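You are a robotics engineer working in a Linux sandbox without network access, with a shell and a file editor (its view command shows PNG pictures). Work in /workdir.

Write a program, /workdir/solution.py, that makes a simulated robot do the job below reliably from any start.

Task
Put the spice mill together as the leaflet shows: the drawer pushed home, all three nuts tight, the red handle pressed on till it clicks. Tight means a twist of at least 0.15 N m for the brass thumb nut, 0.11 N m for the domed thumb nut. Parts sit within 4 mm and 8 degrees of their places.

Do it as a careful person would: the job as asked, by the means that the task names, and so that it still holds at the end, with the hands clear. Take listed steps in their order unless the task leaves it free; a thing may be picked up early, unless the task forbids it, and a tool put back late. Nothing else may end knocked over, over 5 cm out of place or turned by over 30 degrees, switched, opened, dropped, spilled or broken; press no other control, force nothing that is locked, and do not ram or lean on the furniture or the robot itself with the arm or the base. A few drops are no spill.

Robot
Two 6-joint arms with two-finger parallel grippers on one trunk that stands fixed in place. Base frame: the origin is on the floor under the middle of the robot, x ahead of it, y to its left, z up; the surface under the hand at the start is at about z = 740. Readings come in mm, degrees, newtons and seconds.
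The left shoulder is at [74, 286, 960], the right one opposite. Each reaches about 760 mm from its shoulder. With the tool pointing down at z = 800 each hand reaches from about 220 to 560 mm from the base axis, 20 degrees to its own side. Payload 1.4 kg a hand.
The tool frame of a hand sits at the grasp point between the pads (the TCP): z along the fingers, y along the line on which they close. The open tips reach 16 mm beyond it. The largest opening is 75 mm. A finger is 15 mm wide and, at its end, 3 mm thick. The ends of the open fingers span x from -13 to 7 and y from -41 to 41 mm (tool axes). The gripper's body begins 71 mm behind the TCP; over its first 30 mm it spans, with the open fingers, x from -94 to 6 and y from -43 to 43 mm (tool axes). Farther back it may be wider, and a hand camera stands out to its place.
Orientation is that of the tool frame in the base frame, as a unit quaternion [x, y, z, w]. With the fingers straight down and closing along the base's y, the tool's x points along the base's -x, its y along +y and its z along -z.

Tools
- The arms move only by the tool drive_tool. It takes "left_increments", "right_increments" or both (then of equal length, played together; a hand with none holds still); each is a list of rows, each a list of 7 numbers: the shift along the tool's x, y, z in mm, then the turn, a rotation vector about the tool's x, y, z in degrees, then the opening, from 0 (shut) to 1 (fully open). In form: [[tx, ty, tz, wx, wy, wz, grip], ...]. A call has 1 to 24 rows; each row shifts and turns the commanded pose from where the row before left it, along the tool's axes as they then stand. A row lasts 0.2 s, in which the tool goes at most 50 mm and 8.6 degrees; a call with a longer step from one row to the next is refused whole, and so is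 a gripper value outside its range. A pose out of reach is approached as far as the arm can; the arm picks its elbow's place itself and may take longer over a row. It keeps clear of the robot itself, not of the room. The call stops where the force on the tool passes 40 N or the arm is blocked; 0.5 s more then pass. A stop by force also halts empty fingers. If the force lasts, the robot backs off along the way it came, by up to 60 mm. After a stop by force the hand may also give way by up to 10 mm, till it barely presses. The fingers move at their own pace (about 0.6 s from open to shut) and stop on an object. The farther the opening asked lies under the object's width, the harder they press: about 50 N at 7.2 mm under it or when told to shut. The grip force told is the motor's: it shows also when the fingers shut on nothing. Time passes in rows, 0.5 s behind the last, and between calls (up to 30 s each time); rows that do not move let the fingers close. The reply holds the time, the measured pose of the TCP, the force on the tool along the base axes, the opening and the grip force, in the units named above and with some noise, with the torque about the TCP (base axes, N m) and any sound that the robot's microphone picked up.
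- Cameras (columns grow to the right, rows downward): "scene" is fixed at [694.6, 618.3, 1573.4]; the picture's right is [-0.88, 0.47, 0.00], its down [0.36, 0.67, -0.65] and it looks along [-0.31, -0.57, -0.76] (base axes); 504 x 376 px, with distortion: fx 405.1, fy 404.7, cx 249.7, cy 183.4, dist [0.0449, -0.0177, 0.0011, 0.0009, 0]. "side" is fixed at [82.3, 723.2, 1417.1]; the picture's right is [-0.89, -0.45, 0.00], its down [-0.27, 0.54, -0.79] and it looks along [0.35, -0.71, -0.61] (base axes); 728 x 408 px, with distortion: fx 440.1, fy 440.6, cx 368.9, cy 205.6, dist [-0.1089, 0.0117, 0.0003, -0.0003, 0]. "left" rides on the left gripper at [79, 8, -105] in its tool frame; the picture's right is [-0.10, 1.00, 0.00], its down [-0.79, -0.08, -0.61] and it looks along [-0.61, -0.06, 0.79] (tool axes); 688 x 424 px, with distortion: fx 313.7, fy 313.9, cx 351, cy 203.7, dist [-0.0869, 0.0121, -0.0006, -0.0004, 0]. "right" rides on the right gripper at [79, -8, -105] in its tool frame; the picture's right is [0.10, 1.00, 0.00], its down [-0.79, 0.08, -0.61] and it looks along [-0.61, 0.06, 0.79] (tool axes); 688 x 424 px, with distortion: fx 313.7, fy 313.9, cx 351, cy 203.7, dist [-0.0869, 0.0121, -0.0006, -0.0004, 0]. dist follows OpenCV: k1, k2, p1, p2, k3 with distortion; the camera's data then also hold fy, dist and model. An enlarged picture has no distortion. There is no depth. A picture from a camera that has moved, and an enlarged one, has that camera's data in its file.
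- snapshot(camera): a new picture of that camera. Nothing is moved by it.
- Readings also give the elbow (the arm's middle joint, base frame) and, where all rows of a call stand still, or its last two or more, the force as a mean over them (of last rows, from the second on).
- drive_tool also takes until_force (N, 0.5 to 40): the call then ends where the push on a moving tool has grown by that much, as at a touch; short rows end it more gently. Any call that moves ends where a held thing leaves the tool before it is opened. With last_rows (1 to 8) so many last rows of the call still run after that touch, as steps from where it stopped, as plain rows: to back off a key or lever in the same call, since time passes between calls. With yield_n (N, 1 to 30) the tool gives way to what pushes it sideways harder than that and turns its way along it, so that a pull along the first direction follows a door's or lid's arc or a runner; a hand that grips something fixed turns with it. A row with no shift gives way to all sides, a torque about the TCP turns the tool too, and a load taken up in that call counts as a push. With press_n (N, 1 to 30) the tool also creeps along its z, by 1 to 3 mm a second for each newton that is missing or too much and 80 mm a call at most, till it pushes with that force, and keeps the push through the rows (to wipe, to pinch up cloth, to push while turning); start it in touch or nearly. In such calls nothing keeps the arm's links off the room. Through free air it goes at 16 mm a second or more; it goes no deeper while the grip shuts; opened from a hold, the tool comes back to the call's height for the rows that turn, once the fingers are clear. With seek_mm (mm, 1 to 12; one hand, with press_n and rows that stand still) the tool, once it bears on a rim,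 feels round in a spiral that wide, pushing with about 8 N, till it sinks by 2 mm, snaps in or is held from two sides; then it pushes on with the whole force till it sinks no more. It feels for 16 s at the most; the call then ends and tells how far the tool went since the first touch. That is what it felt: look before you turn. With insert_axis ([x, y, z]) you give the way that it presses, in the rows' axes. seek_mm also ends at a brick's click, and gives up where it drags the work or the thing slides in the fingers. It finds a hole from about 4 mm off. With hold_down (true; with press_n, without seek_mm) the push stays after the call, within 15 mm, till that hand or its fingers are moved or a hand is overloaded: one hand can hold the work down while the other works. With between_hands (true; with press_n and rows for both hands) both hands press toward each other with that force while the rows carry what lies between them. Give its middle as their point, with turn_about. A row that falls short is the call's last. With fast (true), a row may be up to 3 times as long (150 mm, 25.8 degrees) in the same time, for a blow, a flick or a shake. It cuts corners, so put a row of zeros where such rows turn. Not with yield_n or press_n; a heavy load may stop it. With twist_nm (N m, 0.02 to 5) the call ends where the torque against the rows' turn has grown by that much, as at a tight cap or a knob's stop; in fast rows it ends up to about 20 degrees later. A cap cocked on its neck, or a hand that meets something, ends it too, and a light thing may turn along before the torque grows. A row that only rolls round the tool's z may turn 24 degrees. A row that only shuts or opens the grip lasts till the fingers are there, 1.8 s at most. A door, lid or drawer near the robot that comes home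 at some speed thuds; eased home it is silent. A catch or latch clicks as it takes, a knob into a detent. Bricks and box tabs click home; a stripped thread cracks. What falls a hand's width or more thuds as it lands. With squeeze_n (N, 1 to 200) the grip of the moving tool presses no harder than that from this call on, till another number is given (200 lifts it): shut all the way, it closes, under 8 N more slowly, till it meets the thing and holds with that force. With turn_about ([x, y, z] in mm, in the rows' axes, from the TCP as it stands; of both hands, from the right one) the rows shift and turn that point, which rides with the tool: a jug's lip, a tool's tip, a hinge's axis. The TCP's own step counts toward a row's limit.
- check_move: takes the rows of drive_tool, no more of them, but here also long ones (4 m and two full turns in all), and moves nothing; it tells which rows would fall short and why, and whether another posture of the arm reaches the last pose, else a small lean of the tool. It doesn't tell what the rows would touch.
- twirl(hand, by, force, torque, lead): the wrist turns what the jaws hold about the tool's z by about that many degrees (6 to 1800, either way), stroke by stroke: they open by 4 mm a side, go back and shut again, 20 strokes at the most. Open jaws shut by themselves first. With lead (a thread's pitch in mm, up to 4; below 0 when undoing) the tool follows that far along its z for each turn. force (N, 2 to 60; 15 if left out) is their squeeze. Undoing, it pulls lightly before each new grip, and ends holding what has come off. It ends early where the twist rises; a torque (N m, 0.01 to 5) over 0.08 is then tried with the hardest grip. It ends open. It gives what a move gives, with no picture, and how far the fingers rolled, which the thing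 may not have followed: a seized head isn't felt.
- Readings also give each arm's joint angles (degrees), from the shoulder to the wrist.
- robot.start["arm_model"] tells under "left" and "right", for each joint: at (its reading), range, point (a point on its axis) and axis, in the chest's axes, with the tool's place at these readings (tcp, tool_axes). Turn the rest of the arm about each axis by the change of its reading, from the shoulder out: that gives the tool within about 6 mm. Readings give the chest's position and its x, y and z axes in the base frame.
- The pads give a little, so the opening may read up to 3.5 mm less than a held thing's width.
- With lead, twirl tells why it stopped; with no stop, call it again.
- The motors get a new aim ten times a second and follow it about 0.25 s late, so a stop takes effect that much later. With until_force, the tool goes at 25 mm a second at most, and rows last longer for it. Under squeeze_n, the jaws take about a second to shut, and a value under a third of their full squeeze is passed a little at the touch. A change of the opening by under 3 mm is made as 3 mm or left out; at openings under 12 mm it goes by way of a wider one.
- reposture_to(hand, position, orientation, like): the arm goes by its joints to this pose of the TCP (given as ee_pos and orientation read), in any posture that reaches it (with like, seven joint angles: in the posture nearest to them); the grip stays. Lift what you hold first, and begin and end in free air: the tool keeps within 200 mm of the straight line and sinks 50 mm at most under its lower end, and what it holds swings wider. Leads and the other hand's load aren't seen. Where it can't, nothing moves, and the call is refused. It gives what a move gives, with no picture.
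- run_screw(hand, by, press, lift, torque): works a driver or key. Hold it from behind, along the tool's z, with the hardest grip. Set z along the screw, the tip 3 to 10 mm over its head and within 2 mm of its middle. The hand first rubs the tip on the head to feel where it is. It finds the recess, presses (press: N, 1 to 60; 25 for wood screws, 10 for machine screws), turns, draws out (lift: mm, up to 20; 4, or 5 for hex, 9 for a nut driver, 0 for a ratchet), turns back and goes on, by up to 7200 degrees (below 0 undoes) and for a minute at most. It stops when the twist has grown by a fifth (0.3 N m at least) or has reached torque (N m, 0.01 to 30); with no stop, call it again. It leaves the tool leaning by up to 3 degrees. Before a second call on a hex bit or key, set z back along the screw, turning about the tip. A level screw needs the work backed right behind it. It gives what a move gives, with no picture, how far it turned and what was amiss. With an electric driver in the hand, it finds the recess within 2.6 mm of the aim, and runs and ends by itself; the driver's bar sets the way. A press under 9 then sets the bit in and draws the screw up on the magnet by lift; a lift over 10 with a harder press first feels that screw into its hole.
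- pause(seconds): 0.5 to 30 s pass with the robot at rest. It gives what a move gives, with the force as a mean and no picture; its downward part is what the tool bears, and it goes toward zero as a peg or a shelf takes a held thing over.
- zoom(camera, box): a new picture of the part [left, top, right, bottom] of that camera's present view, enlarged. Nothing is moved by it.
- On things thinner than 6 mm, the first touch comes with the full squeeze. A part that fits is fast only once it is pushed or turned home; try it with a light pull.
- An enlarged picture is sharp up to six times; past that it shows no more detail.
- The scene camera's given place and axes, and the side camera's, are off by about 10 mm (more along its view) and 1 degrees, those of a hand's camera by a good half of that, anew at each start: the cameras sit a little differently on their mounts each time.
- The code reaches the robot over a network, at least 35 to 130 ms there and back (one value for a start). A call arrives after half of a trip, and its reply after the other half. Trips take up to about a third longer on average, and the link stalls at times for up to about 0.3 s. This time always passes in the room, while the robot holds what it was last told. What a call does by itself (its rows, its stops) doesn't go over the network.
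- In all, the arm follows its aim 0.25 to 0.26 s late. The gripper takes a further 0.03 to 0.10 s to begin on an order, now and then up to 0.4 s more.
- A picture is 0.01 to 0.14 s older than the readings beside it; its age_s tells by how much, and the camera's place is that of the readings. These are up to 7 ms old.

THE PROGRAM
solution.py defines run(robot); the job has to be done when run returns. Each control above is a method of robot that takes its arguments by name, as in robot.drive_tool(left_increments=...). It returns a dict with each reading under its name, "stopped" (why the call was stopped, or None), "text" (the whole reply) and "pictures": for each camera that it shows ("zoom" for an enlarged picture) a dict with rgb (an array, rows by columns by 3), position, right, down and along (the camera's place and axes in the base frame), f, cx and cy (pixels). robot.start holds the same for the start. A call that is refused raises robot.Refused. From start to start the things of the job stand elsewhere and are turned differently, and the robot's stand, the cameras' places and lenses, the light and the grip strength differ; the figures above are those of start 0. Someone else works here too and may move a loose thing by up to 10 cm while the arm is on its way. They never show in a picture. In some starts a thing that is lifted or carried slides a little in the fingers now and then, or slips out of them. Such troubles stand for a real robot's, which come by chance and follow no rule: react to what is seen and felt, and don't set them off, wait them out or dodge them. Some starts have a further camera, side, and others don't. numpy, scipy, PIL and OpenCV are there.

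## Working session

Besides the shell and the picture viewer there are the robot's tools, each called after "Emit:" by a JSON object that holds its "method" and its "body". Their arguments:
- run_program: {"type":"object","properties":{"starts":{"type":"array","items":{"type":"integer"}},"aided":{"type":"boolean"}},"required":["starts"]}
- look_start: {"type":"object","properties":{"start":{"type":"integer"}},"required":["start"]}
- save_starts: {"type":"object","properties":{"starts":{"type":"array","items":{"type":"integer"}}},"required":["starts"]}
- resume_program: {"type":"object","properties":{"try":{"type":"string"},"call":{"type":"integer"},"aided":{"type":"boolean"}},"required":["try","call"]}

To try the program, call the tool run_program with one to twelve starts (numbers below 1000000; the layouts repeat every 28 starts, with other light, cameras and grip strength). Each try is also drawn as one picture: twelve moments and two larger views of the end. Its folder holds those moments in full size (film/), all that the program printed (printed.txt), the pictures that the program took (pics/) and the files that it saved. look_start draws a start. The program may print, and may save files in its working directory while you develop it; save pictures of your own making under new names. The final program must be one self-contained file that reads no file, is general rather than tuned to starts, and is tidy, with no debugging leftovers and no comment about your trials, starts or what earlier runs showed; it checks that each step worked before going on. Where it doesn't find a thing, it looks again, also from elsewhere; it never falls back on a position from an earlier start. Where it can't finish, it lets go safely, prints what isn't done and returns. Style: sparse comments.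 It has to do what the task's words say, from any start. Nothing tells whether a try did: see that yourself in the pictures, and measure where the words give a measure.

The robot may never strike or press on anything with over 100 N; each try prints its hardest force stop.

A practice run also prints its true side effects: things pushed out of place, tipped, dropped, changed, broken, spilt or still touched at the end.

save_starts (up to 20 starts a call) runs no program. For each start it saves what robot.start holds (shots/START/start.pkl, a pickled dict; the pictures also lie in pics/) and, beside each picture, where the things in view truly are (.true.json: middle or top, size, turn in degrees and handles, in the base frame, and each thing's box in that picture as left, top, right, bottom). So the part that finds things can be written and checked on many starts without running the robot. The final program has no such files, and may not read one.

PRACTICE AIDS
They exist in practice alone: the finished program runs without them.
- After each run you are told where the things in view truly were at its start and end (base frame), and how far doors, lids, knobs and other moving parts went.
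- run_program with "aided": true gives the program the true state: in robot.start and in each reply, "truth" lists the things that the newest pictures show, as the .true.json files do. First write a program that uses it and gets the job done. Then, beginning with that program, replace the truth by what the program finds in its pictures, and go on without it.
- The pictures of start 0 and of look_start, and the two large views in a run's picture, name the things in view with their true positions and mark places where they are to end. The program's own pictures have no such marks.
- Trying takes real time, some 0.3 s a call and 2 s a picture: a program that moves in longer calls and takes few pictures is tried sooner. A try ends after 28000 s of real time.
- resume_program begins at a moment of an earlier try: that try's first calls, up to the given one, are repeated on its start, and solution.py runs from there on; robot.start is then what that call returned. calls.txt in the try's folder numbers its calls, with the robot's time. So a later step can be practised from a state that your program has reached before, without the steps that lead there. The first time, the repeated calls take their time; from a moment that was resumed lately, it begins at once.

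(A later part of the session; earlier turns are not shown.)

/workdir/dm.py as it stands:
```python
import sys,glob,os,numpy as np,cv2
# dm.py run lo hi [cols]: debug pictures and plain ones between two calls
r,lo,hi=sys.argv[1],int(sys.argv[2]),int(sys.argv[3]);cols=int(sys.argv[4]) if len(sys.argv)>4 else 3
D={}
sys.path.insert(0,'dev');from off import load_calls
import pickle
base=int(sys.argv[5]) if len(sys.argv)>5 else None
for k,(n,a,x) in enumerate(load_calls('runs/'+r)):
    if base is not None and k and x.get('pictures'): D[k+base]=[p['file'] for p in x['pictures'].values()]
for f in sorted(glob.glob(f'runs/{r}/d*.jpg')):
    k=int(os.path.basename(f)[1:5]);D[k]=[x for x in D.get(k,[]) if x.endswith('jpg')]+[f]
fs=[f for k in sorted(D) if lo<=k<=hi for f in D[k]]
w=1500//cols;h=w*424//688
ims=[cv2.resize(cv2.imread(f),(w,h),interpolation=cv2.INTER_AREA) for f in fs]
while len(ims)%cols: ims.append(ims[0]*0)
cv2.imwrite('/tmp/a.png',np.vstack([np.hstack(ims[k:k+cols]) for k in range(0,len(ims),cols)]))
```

View /tmp/a.png

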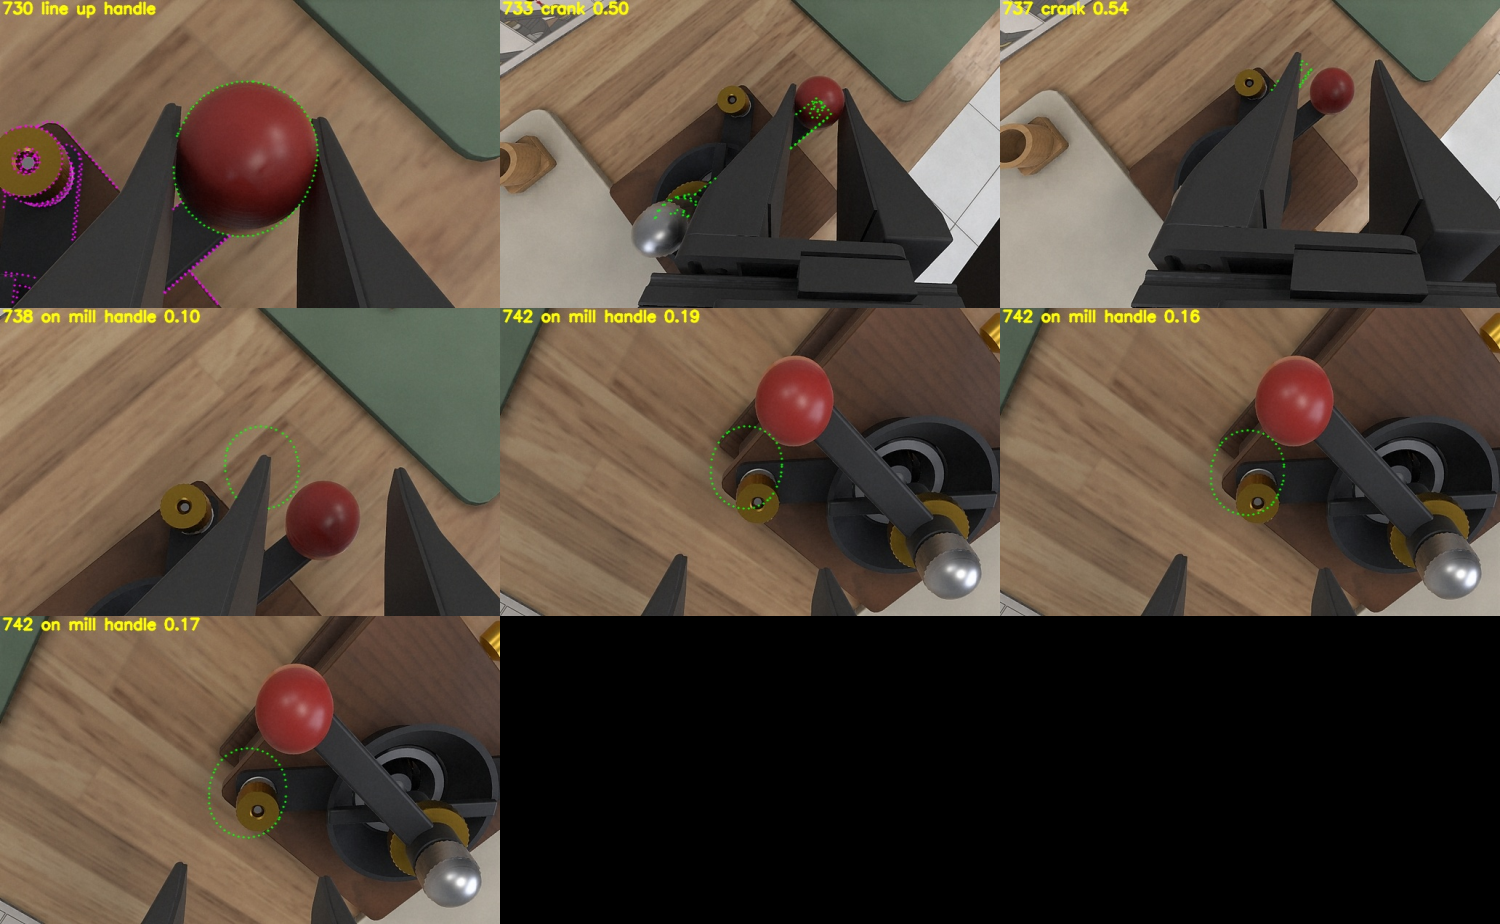

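```bash
cd /workdir; cat src/c_fit.py
```

```text
# ---------------------------------------------------------------- fitting shapes to pictures

def loft(rings, T=np.eye(4)):
    """Mesh through anticlockwise rings of points that run up the outside and down the inside."""
    count, sides = np.shape(rings)[:2]
    here = np.arange(count * sides)
    beside = here - here % sides + (here + 1) % sides
    faces = np.r_[np.c_[here, beside, beside + sides], np.c_[here, beside + sides, here + sides]]
    return apply(T, np.reshape(rings, (-1, 3))), faces % len(here)


def solid(rings, T=np.eye(4)):
    ends = [np.broadcast_to(np.mean(ring, axis=0), np.shape(ring)) for ring in (rings[0], rings[-1])]
    return loft([ends[0], *rings, ends[1]], T)


def lathe(profile, T=np.eye(4), sides=28):
    """Round mesh with the given (radius, height) profile."""
    circle = np.array([direction(360 * k / sides) for k in range(sides)]) * (1 + 3.3 / sides ** 2)
    return loft([circle * r + UP * z for r, z in profile], T)


def block(x, y, z, corner=0.0, inset=None, T=np.eye(4)):
    """Box with rounded upright edges. With insets, one for each height in z, its walls follow that profile."""
    def ring(height, inset):
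        radius = max(corner - inset, 0.01)
        return [(x[i] + (1 - 2 * i) * (inset + radius), y[j] + (1 - 2 * j) * (inset + radius), height) + radius * direction(90 * k + a)
                for k, (i, j) in enumerate(((1, 1), (0, 1), (0, 0), (1, 0))) for a in ((0, 30, 60, 90) if corner else (45,))]
    return solid([ring(*level) for level in zip(z, inset or (0, 0))], T)


class Shape:
    """A triangle mesh that knows which of its edges show from where."""

    def __init__(self, *pieces, crease=38):
        starts = np.cumsum([0] + [len(points) for points, _ in pieces])
        self.points = np.vstack([points for points, _ in pieces])
        faces = np.vstack([faces + start for (_, faces), start in zip(pieces, starts)])
        a, b, c = self.points[faces.T]
        normals = np.cross(b - a, c - a)
        real = np.linalg.norm(normals, axis=1) > 1e-6
        self.faces, self.normals = faces[real], unit(normals[real])
        ends = np.sort(self.faces[:, [0, 1, 1, 2, 2, 0]].reshape(-1, 2), axis=1)
        order = np.lexsort(ends.T)
        pair = np.flatnonzero((ends[order[1:]] == ends[order[:-1]]).all(1))
        self.edges, self.sides = ends[order[pair]], np.c_[order[pair], order[pair + 1]] // 3
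        self.sharp = np.prod(self.normals[self.sides], axis=1).sum(1) < np.cos(np.radians(crease))

    def at(self, T):
        return apply(T, self.points), self.faces

    def outline(self, eye, spacing):
        """Evenly spaced spots on the edges that face the eye: their edges' ends and how far along they lie."""
        facing = (((eye - self.points[self.faces[:, 0]]) * self.normals).sum(1) > 0)[self.sides]
        ends = self.edges[(facing[:, 0] != facing[:, 1]) | self.sharp & facing[:, 0]]
        a, b = unit(self.points[ends.T] - eye)
        length = np.r_[0, np.cumsum(np.linalg.norm(a - b, axis=1) + 1e-9)]
        spots = np.interp(np.arange(spacing / 2, length[-1], spacing), length, np.arange(len(length)))
        return ends[spots.astype(int)], (spots % 1)[:, None]


def hidden(eye, P, pieces):
    """Which of the points lie behind one of the meshes."""
    corners = np.vstack([points[faces] for points, faces in pieces]) - eye
    volume = np.linalg.det(corners)
    inverse = np.linalg.inv(corners[volume < -1e-3]).astype(np.float32)
    a, b, c = (P - eye).astype(np.float32) @ inverse.transpose(2, 1, 0)
    return ((np.minimum(np.minimum(a, b), c) >= 0) & (a + b + c > 1.004)).any(1)


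class Edges:
    """The spots on a shape's edges that a view should show."""

    def __init__(self, view, shape, T, others=(), spacing=6.0, most=400):
        eye = view.pose[:3, 3]
        self.view = view
        span = np.ptp(shape.points, axis=0).max() / norm(eye - apply(T, shape.points.mean(0)))
        ends, share = shape.outline(apply(inv(T), eye), min(spacing / view.f[0], span / 9))
        a, b = shape.points[ends.T]
        P = a + share * (b - a)
        keep = np.flatnonzero(view.inside(view.project(apply(T, P)), 4))
        keep = keep[::len(keep) // (2 * most) + 1]
        keep = keep[~hidden(eye, apply(T, P[keep]), [shape.at(T), *view.blocks, *others])]
        self.ends, self.share, self.P, self.along = ends[keep], share[keep], P[keep], unit(b - a)[keep]
        self.place(T)

    def place(self, T):
        self.uv = self.view.project(apply(T, self.P))
        self.tangent = unit(self.view.project(apply(T, self.P + 0.1 * self.along)) - self.uv)
        self.normal = self.tangent[:, ::-1] * (1, -1)

    def slopes(self, T):
        """Pixels by which each spot moves for each of the six small motions of the shape."""
        return np.stack([self.view.project(apply(T @ nudge, self.P)) - self.uv for nudge in NUDGES], axis=2) * 1e3

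    def search(self, level, reach):
        """Colour steps across each spot: where they lie (pixels) and how clear they are (0 to 1)."""
        size, t = 2 ** level, np.arange(-reach - 2, reach + 3)
        across = self.uv[:, None] / size + self.normal[:, None] * t[:, None]
        strip = sum(self.view.sample(self.view.level(level), across + s * self.tangent[:, None]) for s in (-2.5, -1.2, 0, 1.2, 2.5)) / 5
        step = np.linalg.norm(strip[:, 2:] - strip[:, :-2], axis=2)
        before, step, after = step[:, :-2], step[:, 1:-1], step[:, 2:]
        contrast = step / (strip[:, 2:-2].mean(2) + 40)
        clear = (step > before) * (step >= after) * contrast ** 2 / (contrast ** 2 + 0.09 ** 2)
        return size * (t[2:-2] + np.clip((after - before) / (2 * (2 * step - before - after) + 1e-6), -0.5, 0.5)), clear


NUDGES = [twist(1e-3 * e) for e in np.eye(6)]


def slide(edges, T, spread, level, count):
    """Different poses that line a shape up with the picture, sought by trial over its whole likely range."""
    gradient, some = edges.view.gradient(level), slice(None, None, len(edges.P) // 120 + 1)
    uv, normal = edges.uv[some, None] / 2 ** level, edges.normal[some, None].astype(np.float32)
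    slopes = edges.slopes(T)[some] * spread / 2 ** level
    metric = np.einsum('nij,nik->jk', slopes, slopes) / len(uv)
    jitter = np.linalg.cholesky(np.linalg.inv(metric + 4 * np.eye(6))).T
    random = np.random.default_rng(0)
    steps = random.normal(size=(4000, 6)) * random.uniform(0.3, 1.5, (4000, 1))
    for size in (2.0, 1.2, 0.7, 0.0):
        score = edge_strength(edges.view.sample(gradient, uv + (slopes @ steps.T).transpose(0, 2, 1)), normal).mean(0)
        ranked, best = steps[np.argsort(0.004 * (steps ** 2).sum(1) - score)], []
        while len(ranked) and len(best) < (40 if size else count):
            best.append(ranked[0])
            ranked = ranked[((ranked - ranked[0]) @ metric * (ranked - ranked[0])).sum(1) > (1 if size else 4)]
        steps = np.r_[best, np.repeat(best, 25, axis=0) + size * random.normal(size=(25 * len(best), 6)) @ jitter]
    return [T @ twist(step * spread) for step in best]


def edge_strength(gradient, normal):
    """How clearly (0 to 1) a picture's gradient shows an edge with this normal."""
    x, y = normal[..., 0], normal[..., 1]
    power = np.maximum(gradient[..., 0] * (x * x - y * y) + gradient[..., 1] * 2 * x * y - 0.5 * gradient[..., 2], 0)
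    return power / (power + 0.002 + 0.2 * gradient[..., 2])


def snap(shape, views, guess, T, spread, others, levels):
    """Draws a shape onto the nearest edges. Returns its pose and the share of its edges that show there."""
    for level in levels:
        found = [e for e in (Edges(view, shape, T, others) for view in views) if len(e.P)]
        if not found:
            return T, 0.0
        across = np.vstack([np.einsum('nij,ni->nj', e.slopes(T), e.normal) for e in found])
        places, clear = (np.vstack(column) for column in zip(*(e.search(level, 6) for e in found)))
        off = inv(guess) @ T
        off, x = np.r_[off[:3, 3], rotvec(off)], np.zeros(6)
        for blur in np.array([2.5, 2.5, 2, 1.5, 1.2, 1, 0.8, 0.8]) * 2 ** level:
            near = clear * np.exp(-0.5 * ((places - (across @ x)[:, None]) / blur) ** 2)
            weight = near / (near.sum(1, keepdims=True) + 0.15) * 0.1 / blur ** 2
            x = np.linalg.solve(across.T * weight.sum(1) @ across + np.diag(spread ** -2), across.T @ (weight * places).sum(1) - off / spread ** 2)
        T = T @ twist(x)
    return T, float((clear * np.exp(-0.5 * ((places - (across @ x)[:, None]) / 1.3) ** 2)).max(1).mean())


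def fit(shape, views, guess, spread, others=(), tries=3):
    """Pose of a shape from its edges in the views, and the share of them that show.
    Spread tells how far it may lie from the guess, in its own axes."""
    spread, edges = np.array(spread, float), Edges(views[-1], shape, guess, others)
    if len(edges.P) < 12:
        return guess, 0.0
    top = int(np.clip(np.log2(np.ptp(edges.uv, axis=0).max() / 45), 0, 2))
    starts = [guess] + (slide(edges, guess, spread, top, tries) if tries else [])
    T = max((snap(shape, views, guess, T, spread, others, (top, max(top - 1, 0))) for T in starts), key=lambda found: found[1])[0]
    return snap(shape, views, guess, T, spread, others, (0, 0))


def refit(pieces, views, pivot, spread, others=(), tries=3):
    """How well meshes show in the views, and the motion that brings them onto their edges. Spread is given in the pivot's axes."""
    shape = Shape(*[(apply(inv(pivot), points), faces) for points, faces in pieces])
    T, seen = fit(shape, views, pivot, spread, others, tries)
    return seen, T @ inv(pivot)
```

```bash
cd /workdir; awk '/===== step 18/{f=1} f' runs/033_start62/out.txt | cut -c1-200 | head -60; grep -n -B1 -A1 'out of reach' runs/033_start62/calls.txt | head -5 | cut -c1-600
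```

```text
[659 1342s] ===== step 18 press the handle on
[661 1347s] regain [-1.15 -0.6  -7.21]
[663 1348s] mill [0.71] [-2.2  -0.28 -0.49] [0.02 0.1  0.9 ]
[663 1348s] crank 0.67 -92.03 [  0.38  -0.08 147.39] droop 4.36 2
[663 1348s] route handle right 270 0.74 0.77 False [ 312.93 -504.08  763.07] 0.0
[666 1368s] either way handle 0.7 0.4
[666 1368s] examine handle [0.7] [ 349.63 -434.62  763.39] [-0.96 -0.73  0.82] -0.0
[671 1378s] pick handle right 270 off [-0.38 -0.03 -0.8 ] width 32.1
[674 1384s] load handle [0.85] (array([ 0.27,  0.18, -0.27]), array([ 0.44, -0.35, -0.21]))
[676 1387s] put down handle right 270 [-0.32 -0.6   0.06] [ 1.7 -0.7  1.4]
[679 1391s] route handle right -50 1.61 2.34 True [ 319.72 -260.25  889.74] 1.0
[681 1395s] either way handle 0.71 0.27
[681 1395s] examine handle [0.71] [ 318.89 -488.2   764.25] [6.27 0.06 1.22] -0.01
[686 1404s] pick handle right -50 off [-1.11 -0.31 -0.33] width 24.6
[689 1411s] load handle [0.89] (array([-0.59, -0.06, -0.68]), array([-0.03, -0.08, -0.04]))
[689 1411s] mill [0.63] [-1.25 -0.9  -0.73] [-0.09 -0.01 -0.15]
[694 1421s] load handle [0.88] (array([ 0.06,  0.01, -0.12]), array([-0.04,  0.24, -0.02]))
[694 1421s] mill [0.57] [-0.49  0.95 -0.51] [-0.05  0.07  0.17]
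[694 1421s] above [-0.35 -0.76 18.72]
[697 1427s] load handle [0.89] (array([ 0.05, -0.01, -0.05]), array([-0.02,  0.16, -0.  ]))
[697 1427s] mill [0.58] [-0.26  0.04 -0.6 ] [0.04 0.22 0.11]
[697 1427s] above [-0.07  0.27 19.09]
[698 1429s] sink 8 [-0.73  0.48  5.21]
[699 1431s] sink 1 [-0.81  1.29 -1.95]
[700 1431s] mill [0.71] [-0.35  0.53 -1.05] [-0.05  0.14  0.17]
[700 1431s] crank 0.69 68.95 [  0.27   0.05 147.04] droop 2.61 34
[702 1436s] load handle [0.77] (array([ 0.01, -0.04,  0.02]), array([ 0.04, -0.05,  0.03]))
[702 1436s] mill [0.54] [-0.13 -0.11 -0.55] [ 0.05  0.13 -0.2 ]
[704 1443s] >> drive_tool right hand out of reach, approached as far as the arm can: row 1 (row 1: joint 6 at its end (1 is at the shoulder); short by 6.0 mm and 0.0 degrees)
[704 1443s] TROUBLE Trouble('the right hand fell short') drive:328 < line:348 < approach:1688 < stack:2157 < fit_handle:2187 < attempt:2225
[709 1454s] regain [-7.79 -1.02 -2.94]
[711 1455s] load handle [0.82] (array([-0.12,  0.03,  0.11]), array([0.03, 0.67, 0.07]))
[713 1458s] put down handle right -50 [-0.54  1.21 -0.4 ] [-0.8  0.7  1.8]
[718 1466s] mill [0.73] [1.71 0.83 0.03] [0.11 0.11 0.01]
[718 1466s] crank 0.83 -91.45 [ -0.01  -0.09 147.05] droop 3.25 31
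[718 1466s] route handle right -50 1.6 2.28 True [ 320.5 -259.   891.5] 1.0
[720 1474s] either way handle 0.76 0.27
[720 1474s] examine handle [0.76] [ 317.27 -488.07  764.02] [-1.62  0.13 -0.23] -0.01
[725 1483s] pick handle right -50 off [ 0.08 -1.64 -0.58] width 24.9
[728 1490s] load handle [0.83] (array([-0.88, -0.  , -1.11]), array([-0.14, -0.07, -0.16]))
[728 1490s] mill [0.63] [-1.62 -1.67 -0.61] [-0.12  0.07 -0.13]
[733 1500s] load handle [0.85] (array([ 0.09, -0.01, -0.2 ]), array([-0.14,  0.39, -0.12]))
[733 1500s] mill [0.54] [-0.22 -0.29 -0.52] [-0.04  0.1  -0.1 ]
[733 1500s] above [ 0.51 -0.59 19.76]
[737 1509s] load handle [0.85] (array([ 0.11, -0.  , -0.14]), array([-0.08,  0.31, -0.06]))
[737 1509s] mill [0.55] [-0.05  0.   -0.69] [-0.24  0.13  0.03]
[737 1509s] above [-1.07 -0.51 17.95]
[741 1517s] load handle [0.85] (array([ 0.11, -0.01, -0.14]), array([-0.05,  0.28, -0.03]))
[741 1517s] mill [0.58] [ 0.05 -0.25 -0.59] [-0.04  0.2   0.01]
[741 1517s] above [-1.44  0.83 18.74]
[742 1520s] sink 8 [-0.82  0.35  4.67]
[743 1521s] sink 1 [-0.76  0.96 -1.79]
[744 1521s] mill [0.68] [-0.62  0.48 -0.99] [0.01 0.22 0.39]
[744 1521s] crank 0.6 60.28 [  0.08   0.15 147.01] droop 2.31 32
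[746 1527s] load handle [0.77] (array([ 0.19, -0.06, -0.1 ]), array([-0.02,  0.46,  0.05]))
[746 1527s] mill [0.53] [-0.73  0.42 -0.63] [ 0.05  0.17 -0.25]
[748 1534s] >> drive_tool right hand out of reach, approached as far as the arm can: row 3 (row 3: joint 6 at its end (1 is at the shoulder); short by 9.0 mm and 1.0 degrees)
[748 1534s] TROUBLE Trouble('the right hand fell short') drive:328 < line:348 < approach:1688 < stack:2157 < fit_handle:2187 < attempt:2225
[753 1545s] regain [-4.24  4.54 -7.61]
[755 1546s] load handle [0.81] (array([-0.16,  0.05,  0.07]), array([-0.01,  0.39,  0.1 ]))
```

```bash
cd /workdir; for s in 56 59 60 63 64 65 66 67 68; do echo "## $s"; awk '/===== step 18/{f=1} f' runs/033_start$s/out.txt | grep -E 'sink|wiggle|\] crank|TROUBLE|pick|on mill|swung|=====|above' | cut -c1-100 | sed 's/^\[\([0-9]*\) [0-9]*s\]/\1/' | head -${N:-22}; done
```

```text
## 56
667 ===== step 18 press the handle on
671 crank 0.76 -90.55 [  0.29  -0.68 147.74] droop 3.1 2
680 pick handle right -60 off [ 0.08  0.31 -0.23] width 24.8
686 above [-0.01  0.2  19.42]
687 sink 8 [-0.41 -0.32  6.55]
688 sink 1 [-0.27 -0.33 -1.42]
689 crank 0.45 -91.72 [  0.42  -0.73 147.85] droop 2.64 37
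693 crank 0.46 -91.65 [  0.48  -0.85 147.9 ] droop 2.18 37
694 on mill handle 0.52 [ -1.84 -89.8  149.88] [ 0.53 -0.45  0.1 ]
698 on mill handle 0.87 [ -2.06 -90.22 148.93] [1.68 0.36 0.03]
698 on mill handle 0.87 [ -2.11 -90.24 149.2 ] [1.88 0.41 0.17]
698 on mill handle 0.18 [ -2.46 -90.1  161.79] [ 1.65 -0.69 -0.15]
700 crank 0.59 -92.11 [  0.49  -0.92 147.81] droop 3.37 2
712 swung [-1.23 -2.03  0.42] [-3.  -0.8  0.2]
715 ===== step 19 turn the crank to its place
717 crank 0.6 -89.78 [  0.42  -0.22 148.16] droop 4.37 2
717 ===== step 20 check the drawer and clear the hands
721 on mill drawer 0.67 [-61.79  -1.19  11.09] [ 0.24 -0.91  0.21]
721 on mill drawer 0.68 [-61.86  -1.29  11.17] [ 0.32 -0.91  0.28]
721 on mill drawer 0.67 [-61.87  -1.24  11.13] [ 0.29 -0.83  0.25]
721 on mill drawer 0.58 [-65.3   -0.01  12.26] [0.27 4.17 0.3 ]
721 on mill drawer 0.17 [-88.7    0.12  11.96] [-0.74  1.66 -0.37]
## 59
684 ===== step 18 press the handle on
688 crank 0.7 -90.01 [  0.23   0.17 147.55] droop 2.79 2
696 pick handle right 270 off [-0.07 -0.16 -0.58] width 32.3
710 pick handle right -50 off [-0.24 -0.38  0.37] width 24.5
719 above [-0.98  0.15 17.78]
722 above [ 0.07 -0.3  18.9 ]
723 sink 8 [-0.47  0.66  5.98]
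724 sink 1 [-0.13  0.89 -1.69]
725 crank 0.66 -140.53 [  0.35  -0.1  147.58] droop 2.17 11
730 above [-1.08  0.58 17.87]
734 above [-0.07  0.34 18.68]
735 sink 8 [ 0.   -0.47  5.42]
736 sink 1 [-0.01 -0.34 -1.06]
737 crank 0.7 -93.14 [  0.25  -0.41 147.63] droop -1.07 8
742 above [ 0.62 -0.88 19.18]
746 above [ 1.02 -0.27 18.44]
748 above [ 0.66  0.5  18.77]
749 sink 8 [-0.16 -0.55  6.73]
750 sink 1 [ 2.44 -0.59  5.61]
751 wiggle 2.5 [ 0.22 -1.36  6.33] [-0.6 -1.   1.7]
752 sink 1 [ 2.79 -1.26  5.5 ]
753 wiggle 5.0 [1.17 1.   5.96] [-1.3 -2.1  2.4]
## 60
1008 ===== step 18 press the handle on
1012 crank 0.67 -90.02 [  0.16  -0.61 147.43] droop 2.95 2
1018 pick handle left 60 off [ 0.29 -0.72  0.29] width 24.5
1034 pick handle right 10 off [-1.47 -1.52 -0.13] width 24.8
1042 above [-0.07  0.2  18.89]
1043 sink 8 [-1.07 -1.39  4.93]
1044 sink 1 [-0.2  -0.71 -1.76]
1045 crank 0.62 -91.86 [  0.48  -0.96 147.45] droop 1.44 3
1049 crank 0.6 -90.59 [  0.48  -0.96 147.41] droop 2.8 2
1050 on mill handle 0.86 [ -0.09 -90.35 148.25] [1.45 0.53 0.01]
1054 on mill handle 0.9 [  0.29 -90.49 149.42] [1.66 0.88 0.13]
1054 on mill handle 0.89 [  0.26 -90.51 149.64] [ 1.74  0.8  -0.  ]
1054 on mill handle 0.22 [ -1.49 -90.13 161.08] [ 0.87 -1.07 -0.18]
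1056 crank 0.58 -91.41 [  0.48  -1.09 147.62] droop 1.6 3
1065 swung [-1.23 -2.97  2.38] [-3.3 -0.3  1.7]
1068 ===== step 19 turn the crank to its place
1070 crank 0.63 -89.28 [  0.05  -0.2  147.65] droop 4.68 2
1070 ===== step 20 check the drawer and clear the hands
1074 on mill drawer 0.64 [-62.27   1.87  10.4 ] [-0.52 -1.16 -0.41]
1074 on mill drawer 0.63 [-62.36   1.9   10.52] [-0.52 -1.25 -0.4 ]
1074 on mill drawer 0.41 [-68.65   0.86  12.21] [-0.9   3.39 -0.82]
1074 on mill drawer 0.42 [-68.98   0.73  12.54] [-0.81  3.47 -0.69]
## 63
702 ===== step 18 press the handle on
706 crank 0.77 -92.0 [ -0.03   0.   147.69] droop 3.05 2
713 pick handle right 270 off [-0.43 -0.38  0.85] width 32.1
728 pick handle right -50 off [ 1.1  -0.5  -0.13] width 24.8
736 above [ 1.35 -0.01 18.13]
739 above [-0.82  0.27 19.84]
743 above [ 0.1   0.51 18.74]
744 sink 8 [ 1.02  2.17 11.24]
745 wiggle 2.5 [-2.84  1.93  7.67] [-0.7  0.9  0.6]
746 sink 1 [1.19 1.77 2.57]
747 crank 0.7 94.2 [ -0.05  -0.02 147.52] droop 2.17 35
750 TROUBLE Trouble('the right hand fell short') drive:328 < line:348 < approach:1688 < stac
764 TROUBLE Trouble('the mill is not where it was') sight_mill:1518 < sight_crank:1560 < vie
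782 crank 0.55 -56.37 [ -0.13   0.1  147.51] droop 2.81 31
789 pick handle right -50 off [ 0.87 -0.97  0.1 ] width 24.7
797 above [ 0.2   1.54 15.9 ]
799 above [ 0.14  0.25 18.32]
800 sink 8 [-0.32 -0.54  5.72]
801 sink 1 [-0.93 -0.68 -1.05]
802 crank 0.64 -90.2 [ -0.09   0.19 147.74] droop 1.06 5
808 above [ 0.46  0.07 18.7 ]
809 sink 8 [ 1.37 -1.    7.73]
## 64
741 ===== step 18 press the handle on
745 crank 0.77 -90.38 [  0.05  -0.13 147.58] droop 3.4 2
752 pick handle right -50 off [-0.06  0.49 -0.42] width 24.6
761 above [-1.    1.46 18.8 ]
765 above [ 0.32 -0.07 17.66]
766 sink 8 [ 0.22 -1.04  9.81]
767 wiggle 2.5 [-2.63 -0.61  4.97] [ 0.2 -1.  -0.3]
768 sink 1 [-1.12 -0.84 -1.74]
769 crank 0.45 -90.82 [  0.19  -0.27 147.64] droop 3.45 37
773 crank 0.48 -91.07 [  0.23  -0.3  147.66] droop 3.39 37
774 on mill handle 0.81 [ -1.3  -88.47 148.64] [ 0.04 -0.09  0.  ]
778 on mill handle 0.89 [ -1.71 -88.75 149.78] [-0.25  0.13  0.06]
778 on mill handle 0.88 [ -1.72 -88.78 150.  ] [-0.15  0.09  0.12]
778 on mill handle 0.34 [ -1.63 -89.31 159.09] [ 0.52 -0.59 -0.25]
780 crank 0.6 -91.85 [  0.27  -0.63 147.64] droop 1.89 3
794 swung [-0.4  -1.83  1.44] [-6.1 -1.7  2.9]
797 ===== step 19 turn the crank to its place
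799 crank 0.67 -89.21 [ -0.08  -0.28 147.55] droop 4.07 2
799 ===== step 20 check the drawer and clear the hands
803 on mill drawer 0.66 [-61.79  -0.29  11.85] [-0.49 -1.37 -0.15]
803 on mill drawer 0.66 [-61.83  -0.32  11.86] [-0.5  -1.37 -0.17]
803 on mill drawer 0.66 [-61.88  -0.31  11.88] [-0.48 -1.33 -0.15]
## 65
661 ===== step 18 press the handle on
665 crank 0.65 -87.2 [ -0.1   -0.53 147.56] droop 2.91 2
674 pick handle right 270 off [-1.13  0.48 -1.6 ] width 32.3
689 pick handle right -50 off [-0.4  -0.63  0.33] width 25.0
698 above [-0.71  1.17 17.87]
702 above [-0.36 -0.62 19.64]
706 above [-0.41 -1.17 17.9 ]
707 sink 8 [ 0.36 -0.79  8.56]
708 sink 1 [ 1.23 -0.28  1.48]
709 crank 0.35 -87.22 [ -0.08  -0.4  147.5 ] droop 3.8 37
713 crank 0.45 -86.66 [ -0.12  -0.19 147.44] droop 4.12 37
714 on mill handle 0.81 [  5.12 -89.18 148.54] [0.33 0.39 0.01]
716 crank 0.56 -87.2 [  0.06  -0.2  147.51] droop 4.29 2
729 swung [0.21 0.07 0.38] [ 3.3 -0.2  0.2]
732 ===== step 19 turn the crank to its place
734 crank 0.62 -87.78 [ -0.01  -0.28 147.27] droop 4.15 2
736 crank 0.53 -88.81 [  0.03  -0.41 147.39] droop 2.67 37
743 swung [ 0.51 -0.51 -0.43] [ 2.6  1.7 -0.1]
748 crank 0.61 -89.61 [ -0.06  -0.16 147.29] droop 3.71 2
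748 ===== step 20 check the drawer and clear the hands
752 on mill drawer 0.7 [-62.71  -1.27  12.8 ] [-0.15 -1.31  0.29]
752 on mill drawer 0.7 [-62.78  -1.28  12.82] [-0.14 -1.24  0.3 ]
## 66
683 ===== step 18 press the handle on
687 crank 0.73 -91.26 [  0.22  -0.01 147.63] droop 2.27 2
696 pick handle right -270 off [-0.03 -1.14 -1.09] width 32.4
711 pick handle right -50 off [ 0.29  0.26 -0.94] width 25.0
720 above [ 0.57 -0.18 18.19]
721 sink 8 [ 1.86 -0.22  8.19]
722 sink 1 [ 0.38 -0.02 -0.26]
723 crank 0.56 -91.53 [  0.1   -0.04 147.65] droop 2.09 2
727 crank 0.53 -91.3 [  0.07  -0.04 147.7 ] droop 1.87 37
728 on mill handle 0.67 [ -1.68 -87.93 151.06] [-0.19 -0.21  0.03]
733 on mill handle 0.65 [ -1.51 -87.93 150.87] [0.44 0.94 0.02]
733 on mill handle 0.65 [ -1.54 -87.95 151.1 ] [0.59 0.97 0.12]
733 on mill handle 0.31 [ -1.85 -88.75 160.83] [ 0.36 -0.39 -0.16]
735 crank 0.62 -91.55 [ -0.11  -0.03 147.47] droop 2.16 2
748 swung [-1.   -1.69  1.86] [-5.5 -0.9  1.8]
751 ===== step 19 turn the crank to its place
753 crank 0.67 -89.36 [ -0.11   0.05 147.4 ] droop 3.35 2
753 ===== step 20 check the drawer and clear the hands
757 on mill drawer 0.61 [-62.58  -0.07  12.6 ] [-0.26  1.67 -0.14]
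757 on mill drawer 0.57 [-62.61  -0.    12.59] [-0.15  1.6  -0.09]
757 on mill drawer 0.38 [-67.64  -0.09  13.02] [-0.14 -2.02  0.17]
757 on mill drawer 0.18 [-86.75   0.33  11.53] [-0.11  2.34  0.4 ]
## 67
744 ===== step 18 press the handle on
748 crank 0.81 -87.95 [  0.02  -0.69 147.65] droop 3.08 2
757 pick handle right -50 off [1.46 0.94 1.47] width 24.6
766 above [ 0.24 -0.02 18.19]
767 sink 8 [ 2.86  0.23 11.12]
768 wiggle 2.5 [-2.16 -1.77  8.05] [ 0.1 -0.2  0.5]
769 sink 1 [-0.63 -1.85 -0.89]
770 crank 0.4 -89.22 [  0.05  -0.85 147.71] droop 3.15 37
774 crank 0.45 -88.78 [  0.05  -0.71 147.69] droop 3.65 37
775 on mill handle 0.85 [  2.11 -89.81 148.25] [ 0.74 -0.03  0.02]
779 on mill handle 0.84 [  1.75 -89.73 148.07] [0.13 0.26 0.09]
779 on mill handle 0.84 [  1.72 -89.75 148.33] [0.29 0.27 0.08]
779 on mill handle 0.3 [  1.82 -90.37 158.09] [0.96 0.19 0.  ]
781 crank 0.62 -89.34 [ -0.    -0.79 147.58] droop 3.64 2
790 swung [-0.45 -1.04 -0.47] [-1.6 -0.4 -0.7]
793 ===== step 19 turn the crank to its place
795 crank 0.66 -91.77 [  0.13  -0.41 147.73] droop 4.48 2
797 crank 0.62 -91.89 [  0.23  -0.57 147.52] droop 4.32 2
803 swung [-1.23 -1.51 -1.58] [-5.1  0.2 -0.3]
808 crank 0.68 -89.64 [  0.05  -0.5  147.65] droop 3.8 2
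808 ===== step 20 check the drawer and clear the hands
812 on mill drawer 0.56 [-64.58   0.06  11.35] [0.08 1.9  0.26]
## 68
666 ===== step 18 press the handle on
670 crank 0.68 -91.24 [ -0.16  -0.24 147.78] droop 3.1 2
679 pick handle right 270 off [ 0.27 -0.17  0.65] width 32.3
696 pick handle right -50 off [ 0.9  -0.71 -0.18] width 24.8
705 above [-0.13 -0.2  18.6 ]
706 sink 8 [-0.31 -0.63  5.07]
707 sink 1 [ 0.19 -0.27 -0.72]
708 crank 0.5 -91.2 [ -0.02  -0.31 147.7 ] droop 3.86 37
712 crank 0.46 -91.33 [ -0.07  -0.45 147.72] droop 3.19 37
713 on mill handle 0.84 [ -2.07 -88.78 150.48] [-0.15  0.45  0.02]
715 crank 0.58 -92.82 [ -0.14  -0.58 147.71] droop 1.83 3
728 swung [-1.02 -2.63  1.76] [-5.8 -0.1  2.4]
731 ===== step 19 turn the crank to its place
733 crank 0.61 -90.13 [ -0.02   0.02 147.59] droop 3.55 2
733 ===== step 20 check the drawer and clear the hands
737 on mill drawer 0.65 [-62.54  -0.64  11.19] [ 0.16 -0.53  0.34]
737 on mill drawer 0.65 [-62.57  -0.67  11.19] [ 0.14 -0.47  0.32]
737 on mill drawer 0.58 [-64.67  -0.67  10.83] [0.62 2.96 0.45]
737 on mill drawer 0.57 [-65.02  -0.73  11.1 ] [0.61 3.25 0.45]
737 on mill drawer 0.13 [-87.26  -0.    12.08] [-0.73  1.11 -0.15]
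737 on mill drawer 0.14 [-95.49   0.19  12.06] [-0.39  1.03 -0.45]
737 on mill drawer 0.14 [-96.81  -0.25  12.36] [ 0.43  1.83 -1.32]
```

```bash
cd /workdir; awk '/===== step 1 /{f=1} /===== step 2 /{f=0} f' runs/033_start60/out.txt | grep -vE 'either|regain' | cut -c1-130 | sed 's/^\[\([0-9]*\) [0-9]*s\]/\1/' | head -64; echo; awk '/===== step 1 /{f=1} /===== step 2 /{f=0} f' runs/033_start60/out.txt | grep -E 'pick|TROUBLE'| cut -c1-130
```

```text
46 ===== step 1 put the drawer in
46 place [346.28 -60.9  740.  ] [436.64 -24.1  739.61] in the way {'first brass nut': np.float64(1.3), 'handle': np.float64(
46 route ring burr right 0 0.73 0.59 False [ 391.28 -415.9   750.  ] 1.0
49 examine ring burr [0.77] [297.23 -23.28 753.1 ] [ 0.99 -0.45 -0.72] 1.0
54 pick ring burr right 0 off [0.74 0.5  0.49] width 47.6
57 load ring burr [0.8] (array([ 1.57, -0.05,  0.34]), array([ 0.05, -1.78, -0.03]))
59 put down ring burr right 0 [-0.66 -1.8   0.57] [-1.   0.9  2.1]
62 place [346.28 -60.9  740.  ] [436.64 -24.1  739.61] in the way {'first brass nut': np.float64(1.3), 'handle': np.float64
62 route handle left 270 0.84 0.62 False [364.61 157.44 763.07] 0.0
65 examine handle [0.86] [ 313.6  -104.99  751.94] [ 1.86 -0.02 -1.16] -0.0
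70 pick handle left 270 off [-1.59 -1.04 -0.81] width 32.2
73 load handle [0.89] (array([ 0.82, -0.02, -0.59]), array([ 0.01,  0.05, -0.21]))
75 put down handle left 270 [-0.66 -0.59 -0.52] [0.6 0.4 2.3]
78 place [346.28 -60.9  740.  ] [436.64 -24.1  739.61] in the way {'first brass nut': np.float64(1.3)}
78 route first brass nut right -10 1.38 0.64 False [ 346.28 -220.9   750.  ] 1.0
81 examine first brass nut [0.76] [224.58 -18.24 749.79] [ 0.23 -0.65 -0.16] 1.0
86 pick first brass nut right -10 off [ 0.77 -0.36  1.28] width 21.3
89 load first brass nut [0.77] (array([-0.12, -0.04, -0.69]), array([-0.15, -0.12, -0.01]))
91 put down first brass nut right -10 [ 0.43 -0.66  0.65] [-0.5 -0.4  1.2]
94 place [346.28 -60.9  740.  ] [436.64 -24.1  739.61] in the way {}
94 route drawer right 0 1.12 1.35 True [340.4    3.84 753.53] 1.0
96 examine drawer [0.61] [ 303.51 -343.91  771.36] [ 0.52 -1.34  0.95] 1.0
101 pick drawer right 0 off [-0.46  0.78  0.04] width 12.2
105 load drawer [0.7] (array([ 1.13, -0.27,  0.52]), array([-0.01,  0.07, -0.03]))
105 mill [0.77] [ 1.06 -1.3  -1.05] [-0.25 -0.16 -0.11]
109 load drawer [0.68] (array([-0.07,  0.02,  0.04]), array([-0.06, -0.02,  0.04]))
109 mill [0.75] [ 0.01  0.51 -0.63] [-0.25 -0.08  0.16]
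112 slid (-96, 0, 4) [-98.7   -0.01   5.32]
113 slid (-90, 0, -3) [-97.41   0.6    2.57]
114 slid (-90, 6, -1) [-98.17   1.27   3.49]
115 slid (-90, -6, -1) [-96.55  -1.38   2.7 ]
116 slid (-89, 0, -1) [-97.26  -0.92   2.61]
117 slid (-104, 0, 1) [-104.23   -0.4     0.53]
118 slid (-124, 0, 5) [-123.84    0.67    4.01]
119 load drawer [0.69] (array([ 0.07, -0.06, -0.07]), array([-0.15, -0.08, -0.04]))
119 mill [0.76] [ 0.5   0.36 -0.51] [-0.21 -0.17  0.01]
123 load drawer [0.69] (array([-0.02,  0.06,  0.03]), array([-0.  ,  0.12,  0.04]))
123 mill [0.75] [ 0.98 -1.68 -0.53] [-0.22 -0.09 -0.18]
127 slid (-96, 0, 4) [-99.59  -1.08   5.51]
128 slid (-90, 0, -3) [-98.52   0.68   2.15]
129 slid (-90, 6, -1) [-98.86   1.09   3.46]
130 slid (-90, -6, -1) [-97.35  -0.91   2.65]
131 slid (-89, 0, -1) [-97.79  -0.66   2.35]
132 slid (-104, 0, 1) [-104.21    0.83    0.91]
133 slid (-124, 0, 5) [-125.04    0.13    4.85]
134 load drawer [0.71] (array([ 0.05, -0.02, -0.09]), array([-0.13, -0.08, -0.07]))
134 mill [0.77] [-0.6   1.45 -0.4 ] [-0.15 -0.12 -0.04]
138 load drawer [0.68] (array([-0.08,  0.01,  0.13]), array([0.03, 0.16, 0.08]))
138 mill [0.75] [ 1.08 -1.77 -0.64] [-0.26 -0.06 -0.25]
142 slid (-96, 0, 4) [-99.49   0.32   5.42]
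143 slid (-90, 0, -3) [-98.55   0.6    2.73]
144 slid (-90, 6, -1) [-99.19   1.1    3.94]
145 slid (-90, -6, -1) [-97.95  -0.44   3.4 ]
146 slid (-89, 0, -1) [-98.03  -0.6    2.92]
147 slid (-104, 0, 1) [-103.68    0.63    1.05]
148 slid (-124, 0, 5) [-123.96    1.04    3.62]
148 TROUBLE Trouble('the drawer jams') slide_drawer:2072 < fit_drawer:2120 < attempt:2225
154 load drawer [0.65] (array([ 0.21, -0.06, -0.3 ]), array([-0.22, -0.2 , -0.16]))
156 put down drawer right 0 [-0.07 -1.07 -0.45] [-0.5  0.3  2.4]
159 place [346.28 -60.9  740.  ] [438.85 -24.92 739.36] in the way {}
159 route drawer right 0 1.12 1.3 True [342.8    3.73 753.13] 1.0
161 examine drawer [0.63] [ 301.72 -344.81  771.29] [-1.79 -0.9  -0.08] 1.0
166 pick drawer right 0 off [-1.03  0.88 -0.39] width 12.2
170 load drawer [0.7] (array([ 0.22, -0.2 ,  1.92]), array([-0.61,  3.53,  0.03]))

[54 109s] pick ring burr right 0 off [0.74 0.5  0.49] width 47.6
[70 148s] pick handle left 270 off [-1.59 -1.04 -0.81] width 32.2
[86 179s] pick first brass nut right -10 off [ 0.77 -0.36  1.28] width 21.3
[101 203s] pick drawer right 0 off [-0.46  0.78  0.04] width 12.2
[148 301s] TROUBLE Trouble('the drawer jams') slide_drawer:2072 < fit_drawer:2120 < attempt:2225
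[166 330s] pick drawer right 0 off [-1.03  0.88 -0.39] width 12.2
[214 430s] TROUBLE Trouble('the drawer jams') slide_drawer:2072 < fit_drawer:2120 < attempt:2225
[232 459s] pick drawer right 0 off [-0.47 -0.15  0.38] width 12.2
[277 551s] TROUBLE Trouble('the drawer jams') slide_drawer:2072 < fit_drawer:2120 < attempt:2225
[294 577s] pick drawer right 0 off [-0.14 -0.12  0.13] width 12.2
[339 669s] TROUBLE Trouble('the drawer jams') slide_drawer:2072 < fit_drawer:2120 < attempt:2225
[357 697s] pick drawer right 0 off [ 0.04 -0.82  0.27] width 12.2
[377 740s] TROUBLE Trouble('the drawer slipped out of the fingers') keep:1622 < line_up:1669 < slide_drawer:2063 < fit_drawer:2120
[396 774s] pick drawer left 10 off [ 0.48 -0.37  0.12] width 12.2
```

```bash
cd /workdir; for s in 56 59 61 62 63 64 65 66 67 68 69; do echo "## $s"; awk '/===== step 1 /{f=1} /===== step 2 /{f=0} f' runs/033_start$s/out.txt | grep -E 'pick drawer|slid|TROUBLE' | sed 's/^\[\([0-9]*\) [0-9]*s\]//; s/slid//; s/  */ /g; s/off.*//' | cut -c1-60 | tr '\n' ';' | cut -c1-900; echo; done
```

```text
## 56
 pick drawer right 0 ; pick drawer right 0 ; tight way -2.59 [25. 17.59] e_drawer < fit_drawer < attempt; (-96, 0, 4) [-99.43 -1.61 4.92]; (-90, 0, -3) [-89.36 0.53 -0.51]; (-80, 0, 0) [-80.09 -0.68 1.19]; (-38, 0, 1) [-37.57 -0.26 2.05]; (-38, 0, -1.5) [-36.82 -0.19 -0.03];

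## 59
 TROUBLE Trouble('the right hand was stopped in row 6 (right; pick drawer right 0 ; tight way -3.11 [25. 17.56] e_drawer < fit_drawer < attempt; (-96, 0, 4) [-99.33 -1.47 3.88]; (-90, 0, -3) [-88.47 0.24 0.26]; (-80, 0, 0) [-79.65 -1.21 0.84]; (-38, 0, 1) [-37.36 -1.05 1.44]; (-38, 0, -1.5) [-36.36 -0.85 0.52];

## 61
 pick drawer right 0 ; pick drawer right 0 ; (-96, 0, 4) [-98.73 -2.02 3.75]; (-90, 0, -3) [-90.45 -0.94 0.59]; (-80, 0, 0) [-78.66 -1.86 0.55]; (-38, 0, 1) [-37.09 -1.15 1.31]; (-38, 0, -1.5) [-37.39 -1.09 0.41];

## 62
 pick drawer right 0 ; (-96, 0, 4) [-101.01 1.37 4.61]; (-90, 0, -3) [-88.14 0.4 0.52]; (-80, 0, 0) [-79.95 0.76 0.84]; (-38, 0, 1) [-36.8 1.78 1.42]; (-38, 0, -1.5) [-36.44 0.74 -0.06];

## 63
 pick drawer right 0 ; (-96, 0, 4) [-101.63 -0.89 4.66]; (-90, 0, -3) [-87.36 1.18 -0.36]; (-80, 0, 0) [-77.83 0.3 0.82]; (-38, 0, 1) [-37. 0.77 1.8 ]; (-38, 0, -1.5) [-36.79 0.87 0.11];

## 64
 pick drawer right 0 ; (-96, 0, 4) [-100.71 0.1 4.49]; (-90, 0, -3) [-99.07 -0.79 1.73]; (-90, 6, -1) [-99.63 0.6 2.69]; (-90, -6, -1) [-97.66 -2.55 1.42]; (-89, 0, -1) [-98.59 -1.7 2.61]; (-104, 0, 1) [-105.61 1.04 0.92]; (-124, 0, 5) [-126.25 1.14 4.27]; (-96, 0, 4) [-100.42 -0.37 4.4 ]; (-90, 0, -3) [-97.94 -1.21 1.74]; (-90, 6, -1) [-98.75 0.74 3.38]; (-90, -6, -1) [-96.56 -2.96 1.76]; (-89, 0, -1) [-97.33 -2.17 2.12]; (-104, 0, 1) [-104.06 -0.36 0.49]; (-124, 0, 5) [-123.69 0.36 5.13]; (-96, 0, 4) [-101.31 -0.85 4.81]; (-90, 0, -3) [-90.26 0.03 -0.21]; (-80, 0, 0) [-79.7 -0.95 0.22]; (-38, 0, 1) [-38.29 -1.91 1.71]; (-38, 0, -1.5) [-37.39 -0.62 0.09];

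## 65
 pick drawer right 0 ; tight way -2.36 [25. 17.67] e_drawer < fit_drawer < attempt; (-96, 0, 4) [-98.95 -1.5 4.28]; (-90, 0, -3) [-89.69 0.34 -0.23]; (-80, 0, 0) [-79.76 -1.57 0.85]; (-38, 0, 1) [-38.2 -0.55 1.67]; (-38, 0, -1.5) [-36.7 -0.68 -0.64];

## 66
 pick drawer right 0 ; (-96, 0, 4) [-98.85 0.93 3.58]; (-90, 0, -3) [-87.52 -0.37 -0.3 ]; (-80, 0, 0) [-79.08 0.86 1.11]; (-38, 0, 1) [-38.71 0.31 1.89]; (-38, 0, -1.5) [-36.12 0.6 -0.36];

## 67
 pick drawer right 10 ; (-96, 0, 4) [-100.83 -0.71 4.08]; (-90, 0, -3) [-99.24 -1.17 1.12]; (-90, 6, -1) [-99.67 1.48 1.51]; (-90, -6, -1) [-97.44 -3.21 1.42]; (-89, 0, -1) [-98.21 -1.12 1.05]; (-104, 0, 1) [-104.33 0.26 0.78]; (-124, 0, 5) [-124.2 0.5 4.99]; (-96, 0, 4) [-100.95 -1.19 3.74]; (-90, 0, -3) [-99.16 -1.74 1.47]; (-90, 6, -1) [-99.73 2.62 2.34]; (-90, -6, -1) [-97.04 -2.85 1.41]; (-89, 0, -1) [-97.17 -0.82 1.21]; (-104, 0, 1) [-103.41 0.65 0.61]; (-124, 0, 5) [-124.56 -0.04 4.84]; (-96, 0, 4) [-100.2 -1.04 4.25]; (-90, 0, -3) [-98.48 -1.08 2.33]; (-90, 6, -1) [-99.86 2.18 2.9 ]; (-90, -6, -1) [-97.39 -2.63 2.24]; (-89, 0, -1) [-97.85 -0.97 1.99]; (-104, 0, 1) [-104.21 0.08 1.21]; (-124, 0, 5) [-124.18 0.3 5.12]; TROUBLE Trouble('the drawer jams') e_drawer:2072 < fit_draw; pick drawer right 10 ; tight way -3.45 [25. 17.79] e_drawer < fit_drawer < attempt; (-96, 0, 4) [-100.64

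## 68
 pick drawer right -10 ; (-96, 0, 4) [-100.66 -1.28 4.34]; (-90, 0, -3) [-88.9 0.71 -0.34]; (-80, 0, 0) [-79.15 -1.26 0.4 ]; (-38, 0, 1) [-37.35 -0.6 1.54]; (-38, 0, -1.5) [-35.64 0.05 0.45];

## 69
 TROUBLE Trouble('the right hand was stopped in row 5 (right; TROUBLE Trouble('the drawer is not where it was') inspect:1; pick drawer right 0 ; pick drawer right 0 ; tight way -2.59 [25. 16.31] e_drawer < fit_drawer < attempt; (-96, 0, 4) [-100.07 -1.08 5.2 ]; (-90, 0, -3) [-90.31 0.95 0.57]; (-80, 0, 0) [-79.33 -0.58 1.82]; (-38, 0, 1) [-37.94 -1.2 2.69]; (-38, 0, -1.5) [-36.44 -0.44 0.6 ];
```

```bash
cd /workdir/dev; export OMP_NUM_THREADS=1; cat q1.py; python3 q1.py 033_start60 104 140 drawer body | head -30; cd ..; python3 dm.py 033_start60 105 123 2
```

```text
import pickle,sys
def calls(run):
    f=open('/workdir/runs/%s/calls.pkl'%run,'rb');C=[]
    while True:
        try: C.append(pickle.load(f))
        except EOFError: return C
if __name__=='__main__':
    C=calls(sys.argv[1]);lo,hi=int(sys.argv[2]),int(sys.argv[3]);names=sys.argv[4:]
    for k,(n,a,r) in enumerate(C):
        if lo<=k<=hi and n in('zoom','snapshot'):
            print(k,[(t['name'][:10],t['yaw'],t.get('tilt'),t.get('centre')) for t in r.get('truth',[]) if any(x in t['name'] for x in names)])
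105 [('wooden mil', -106.0, 0, [440.0, -21.0, 790.0]), ('mill drawe', -105.0, 0, [291.0, 20.0, 777.0])]
109 [('wooden mil', -106.0, 0, [440.0, -21.0, 790.0]), ('mill drawe', -106.0, 0, [305.0, 17.0, 775.0])]
119 [('wooden mil', -106.0, 0, [441.0, -21.0, 790.0]), ('mill drawe', -106.0, 0, [296.0, 21.0, 776.0])]
123 [('wooden mil', -106.0, 0, [441.0, -21.0, 790.0]), ('mill drawe', -106.0, 0, [305.0, 20.0, 778.0])]
134 [('wooden mil', -106.0, 0, [441.0, -21.0, 790.0]), ('mill drawe', -106.0, 0, [296.0, 20.0, 777.0])]
138 [('wooden mil', -106.0, 0, [441.0, -21.0, 790.0]), ('mill drawe', -106.0, 0, [305.0, 20.0, 776.0])]
```

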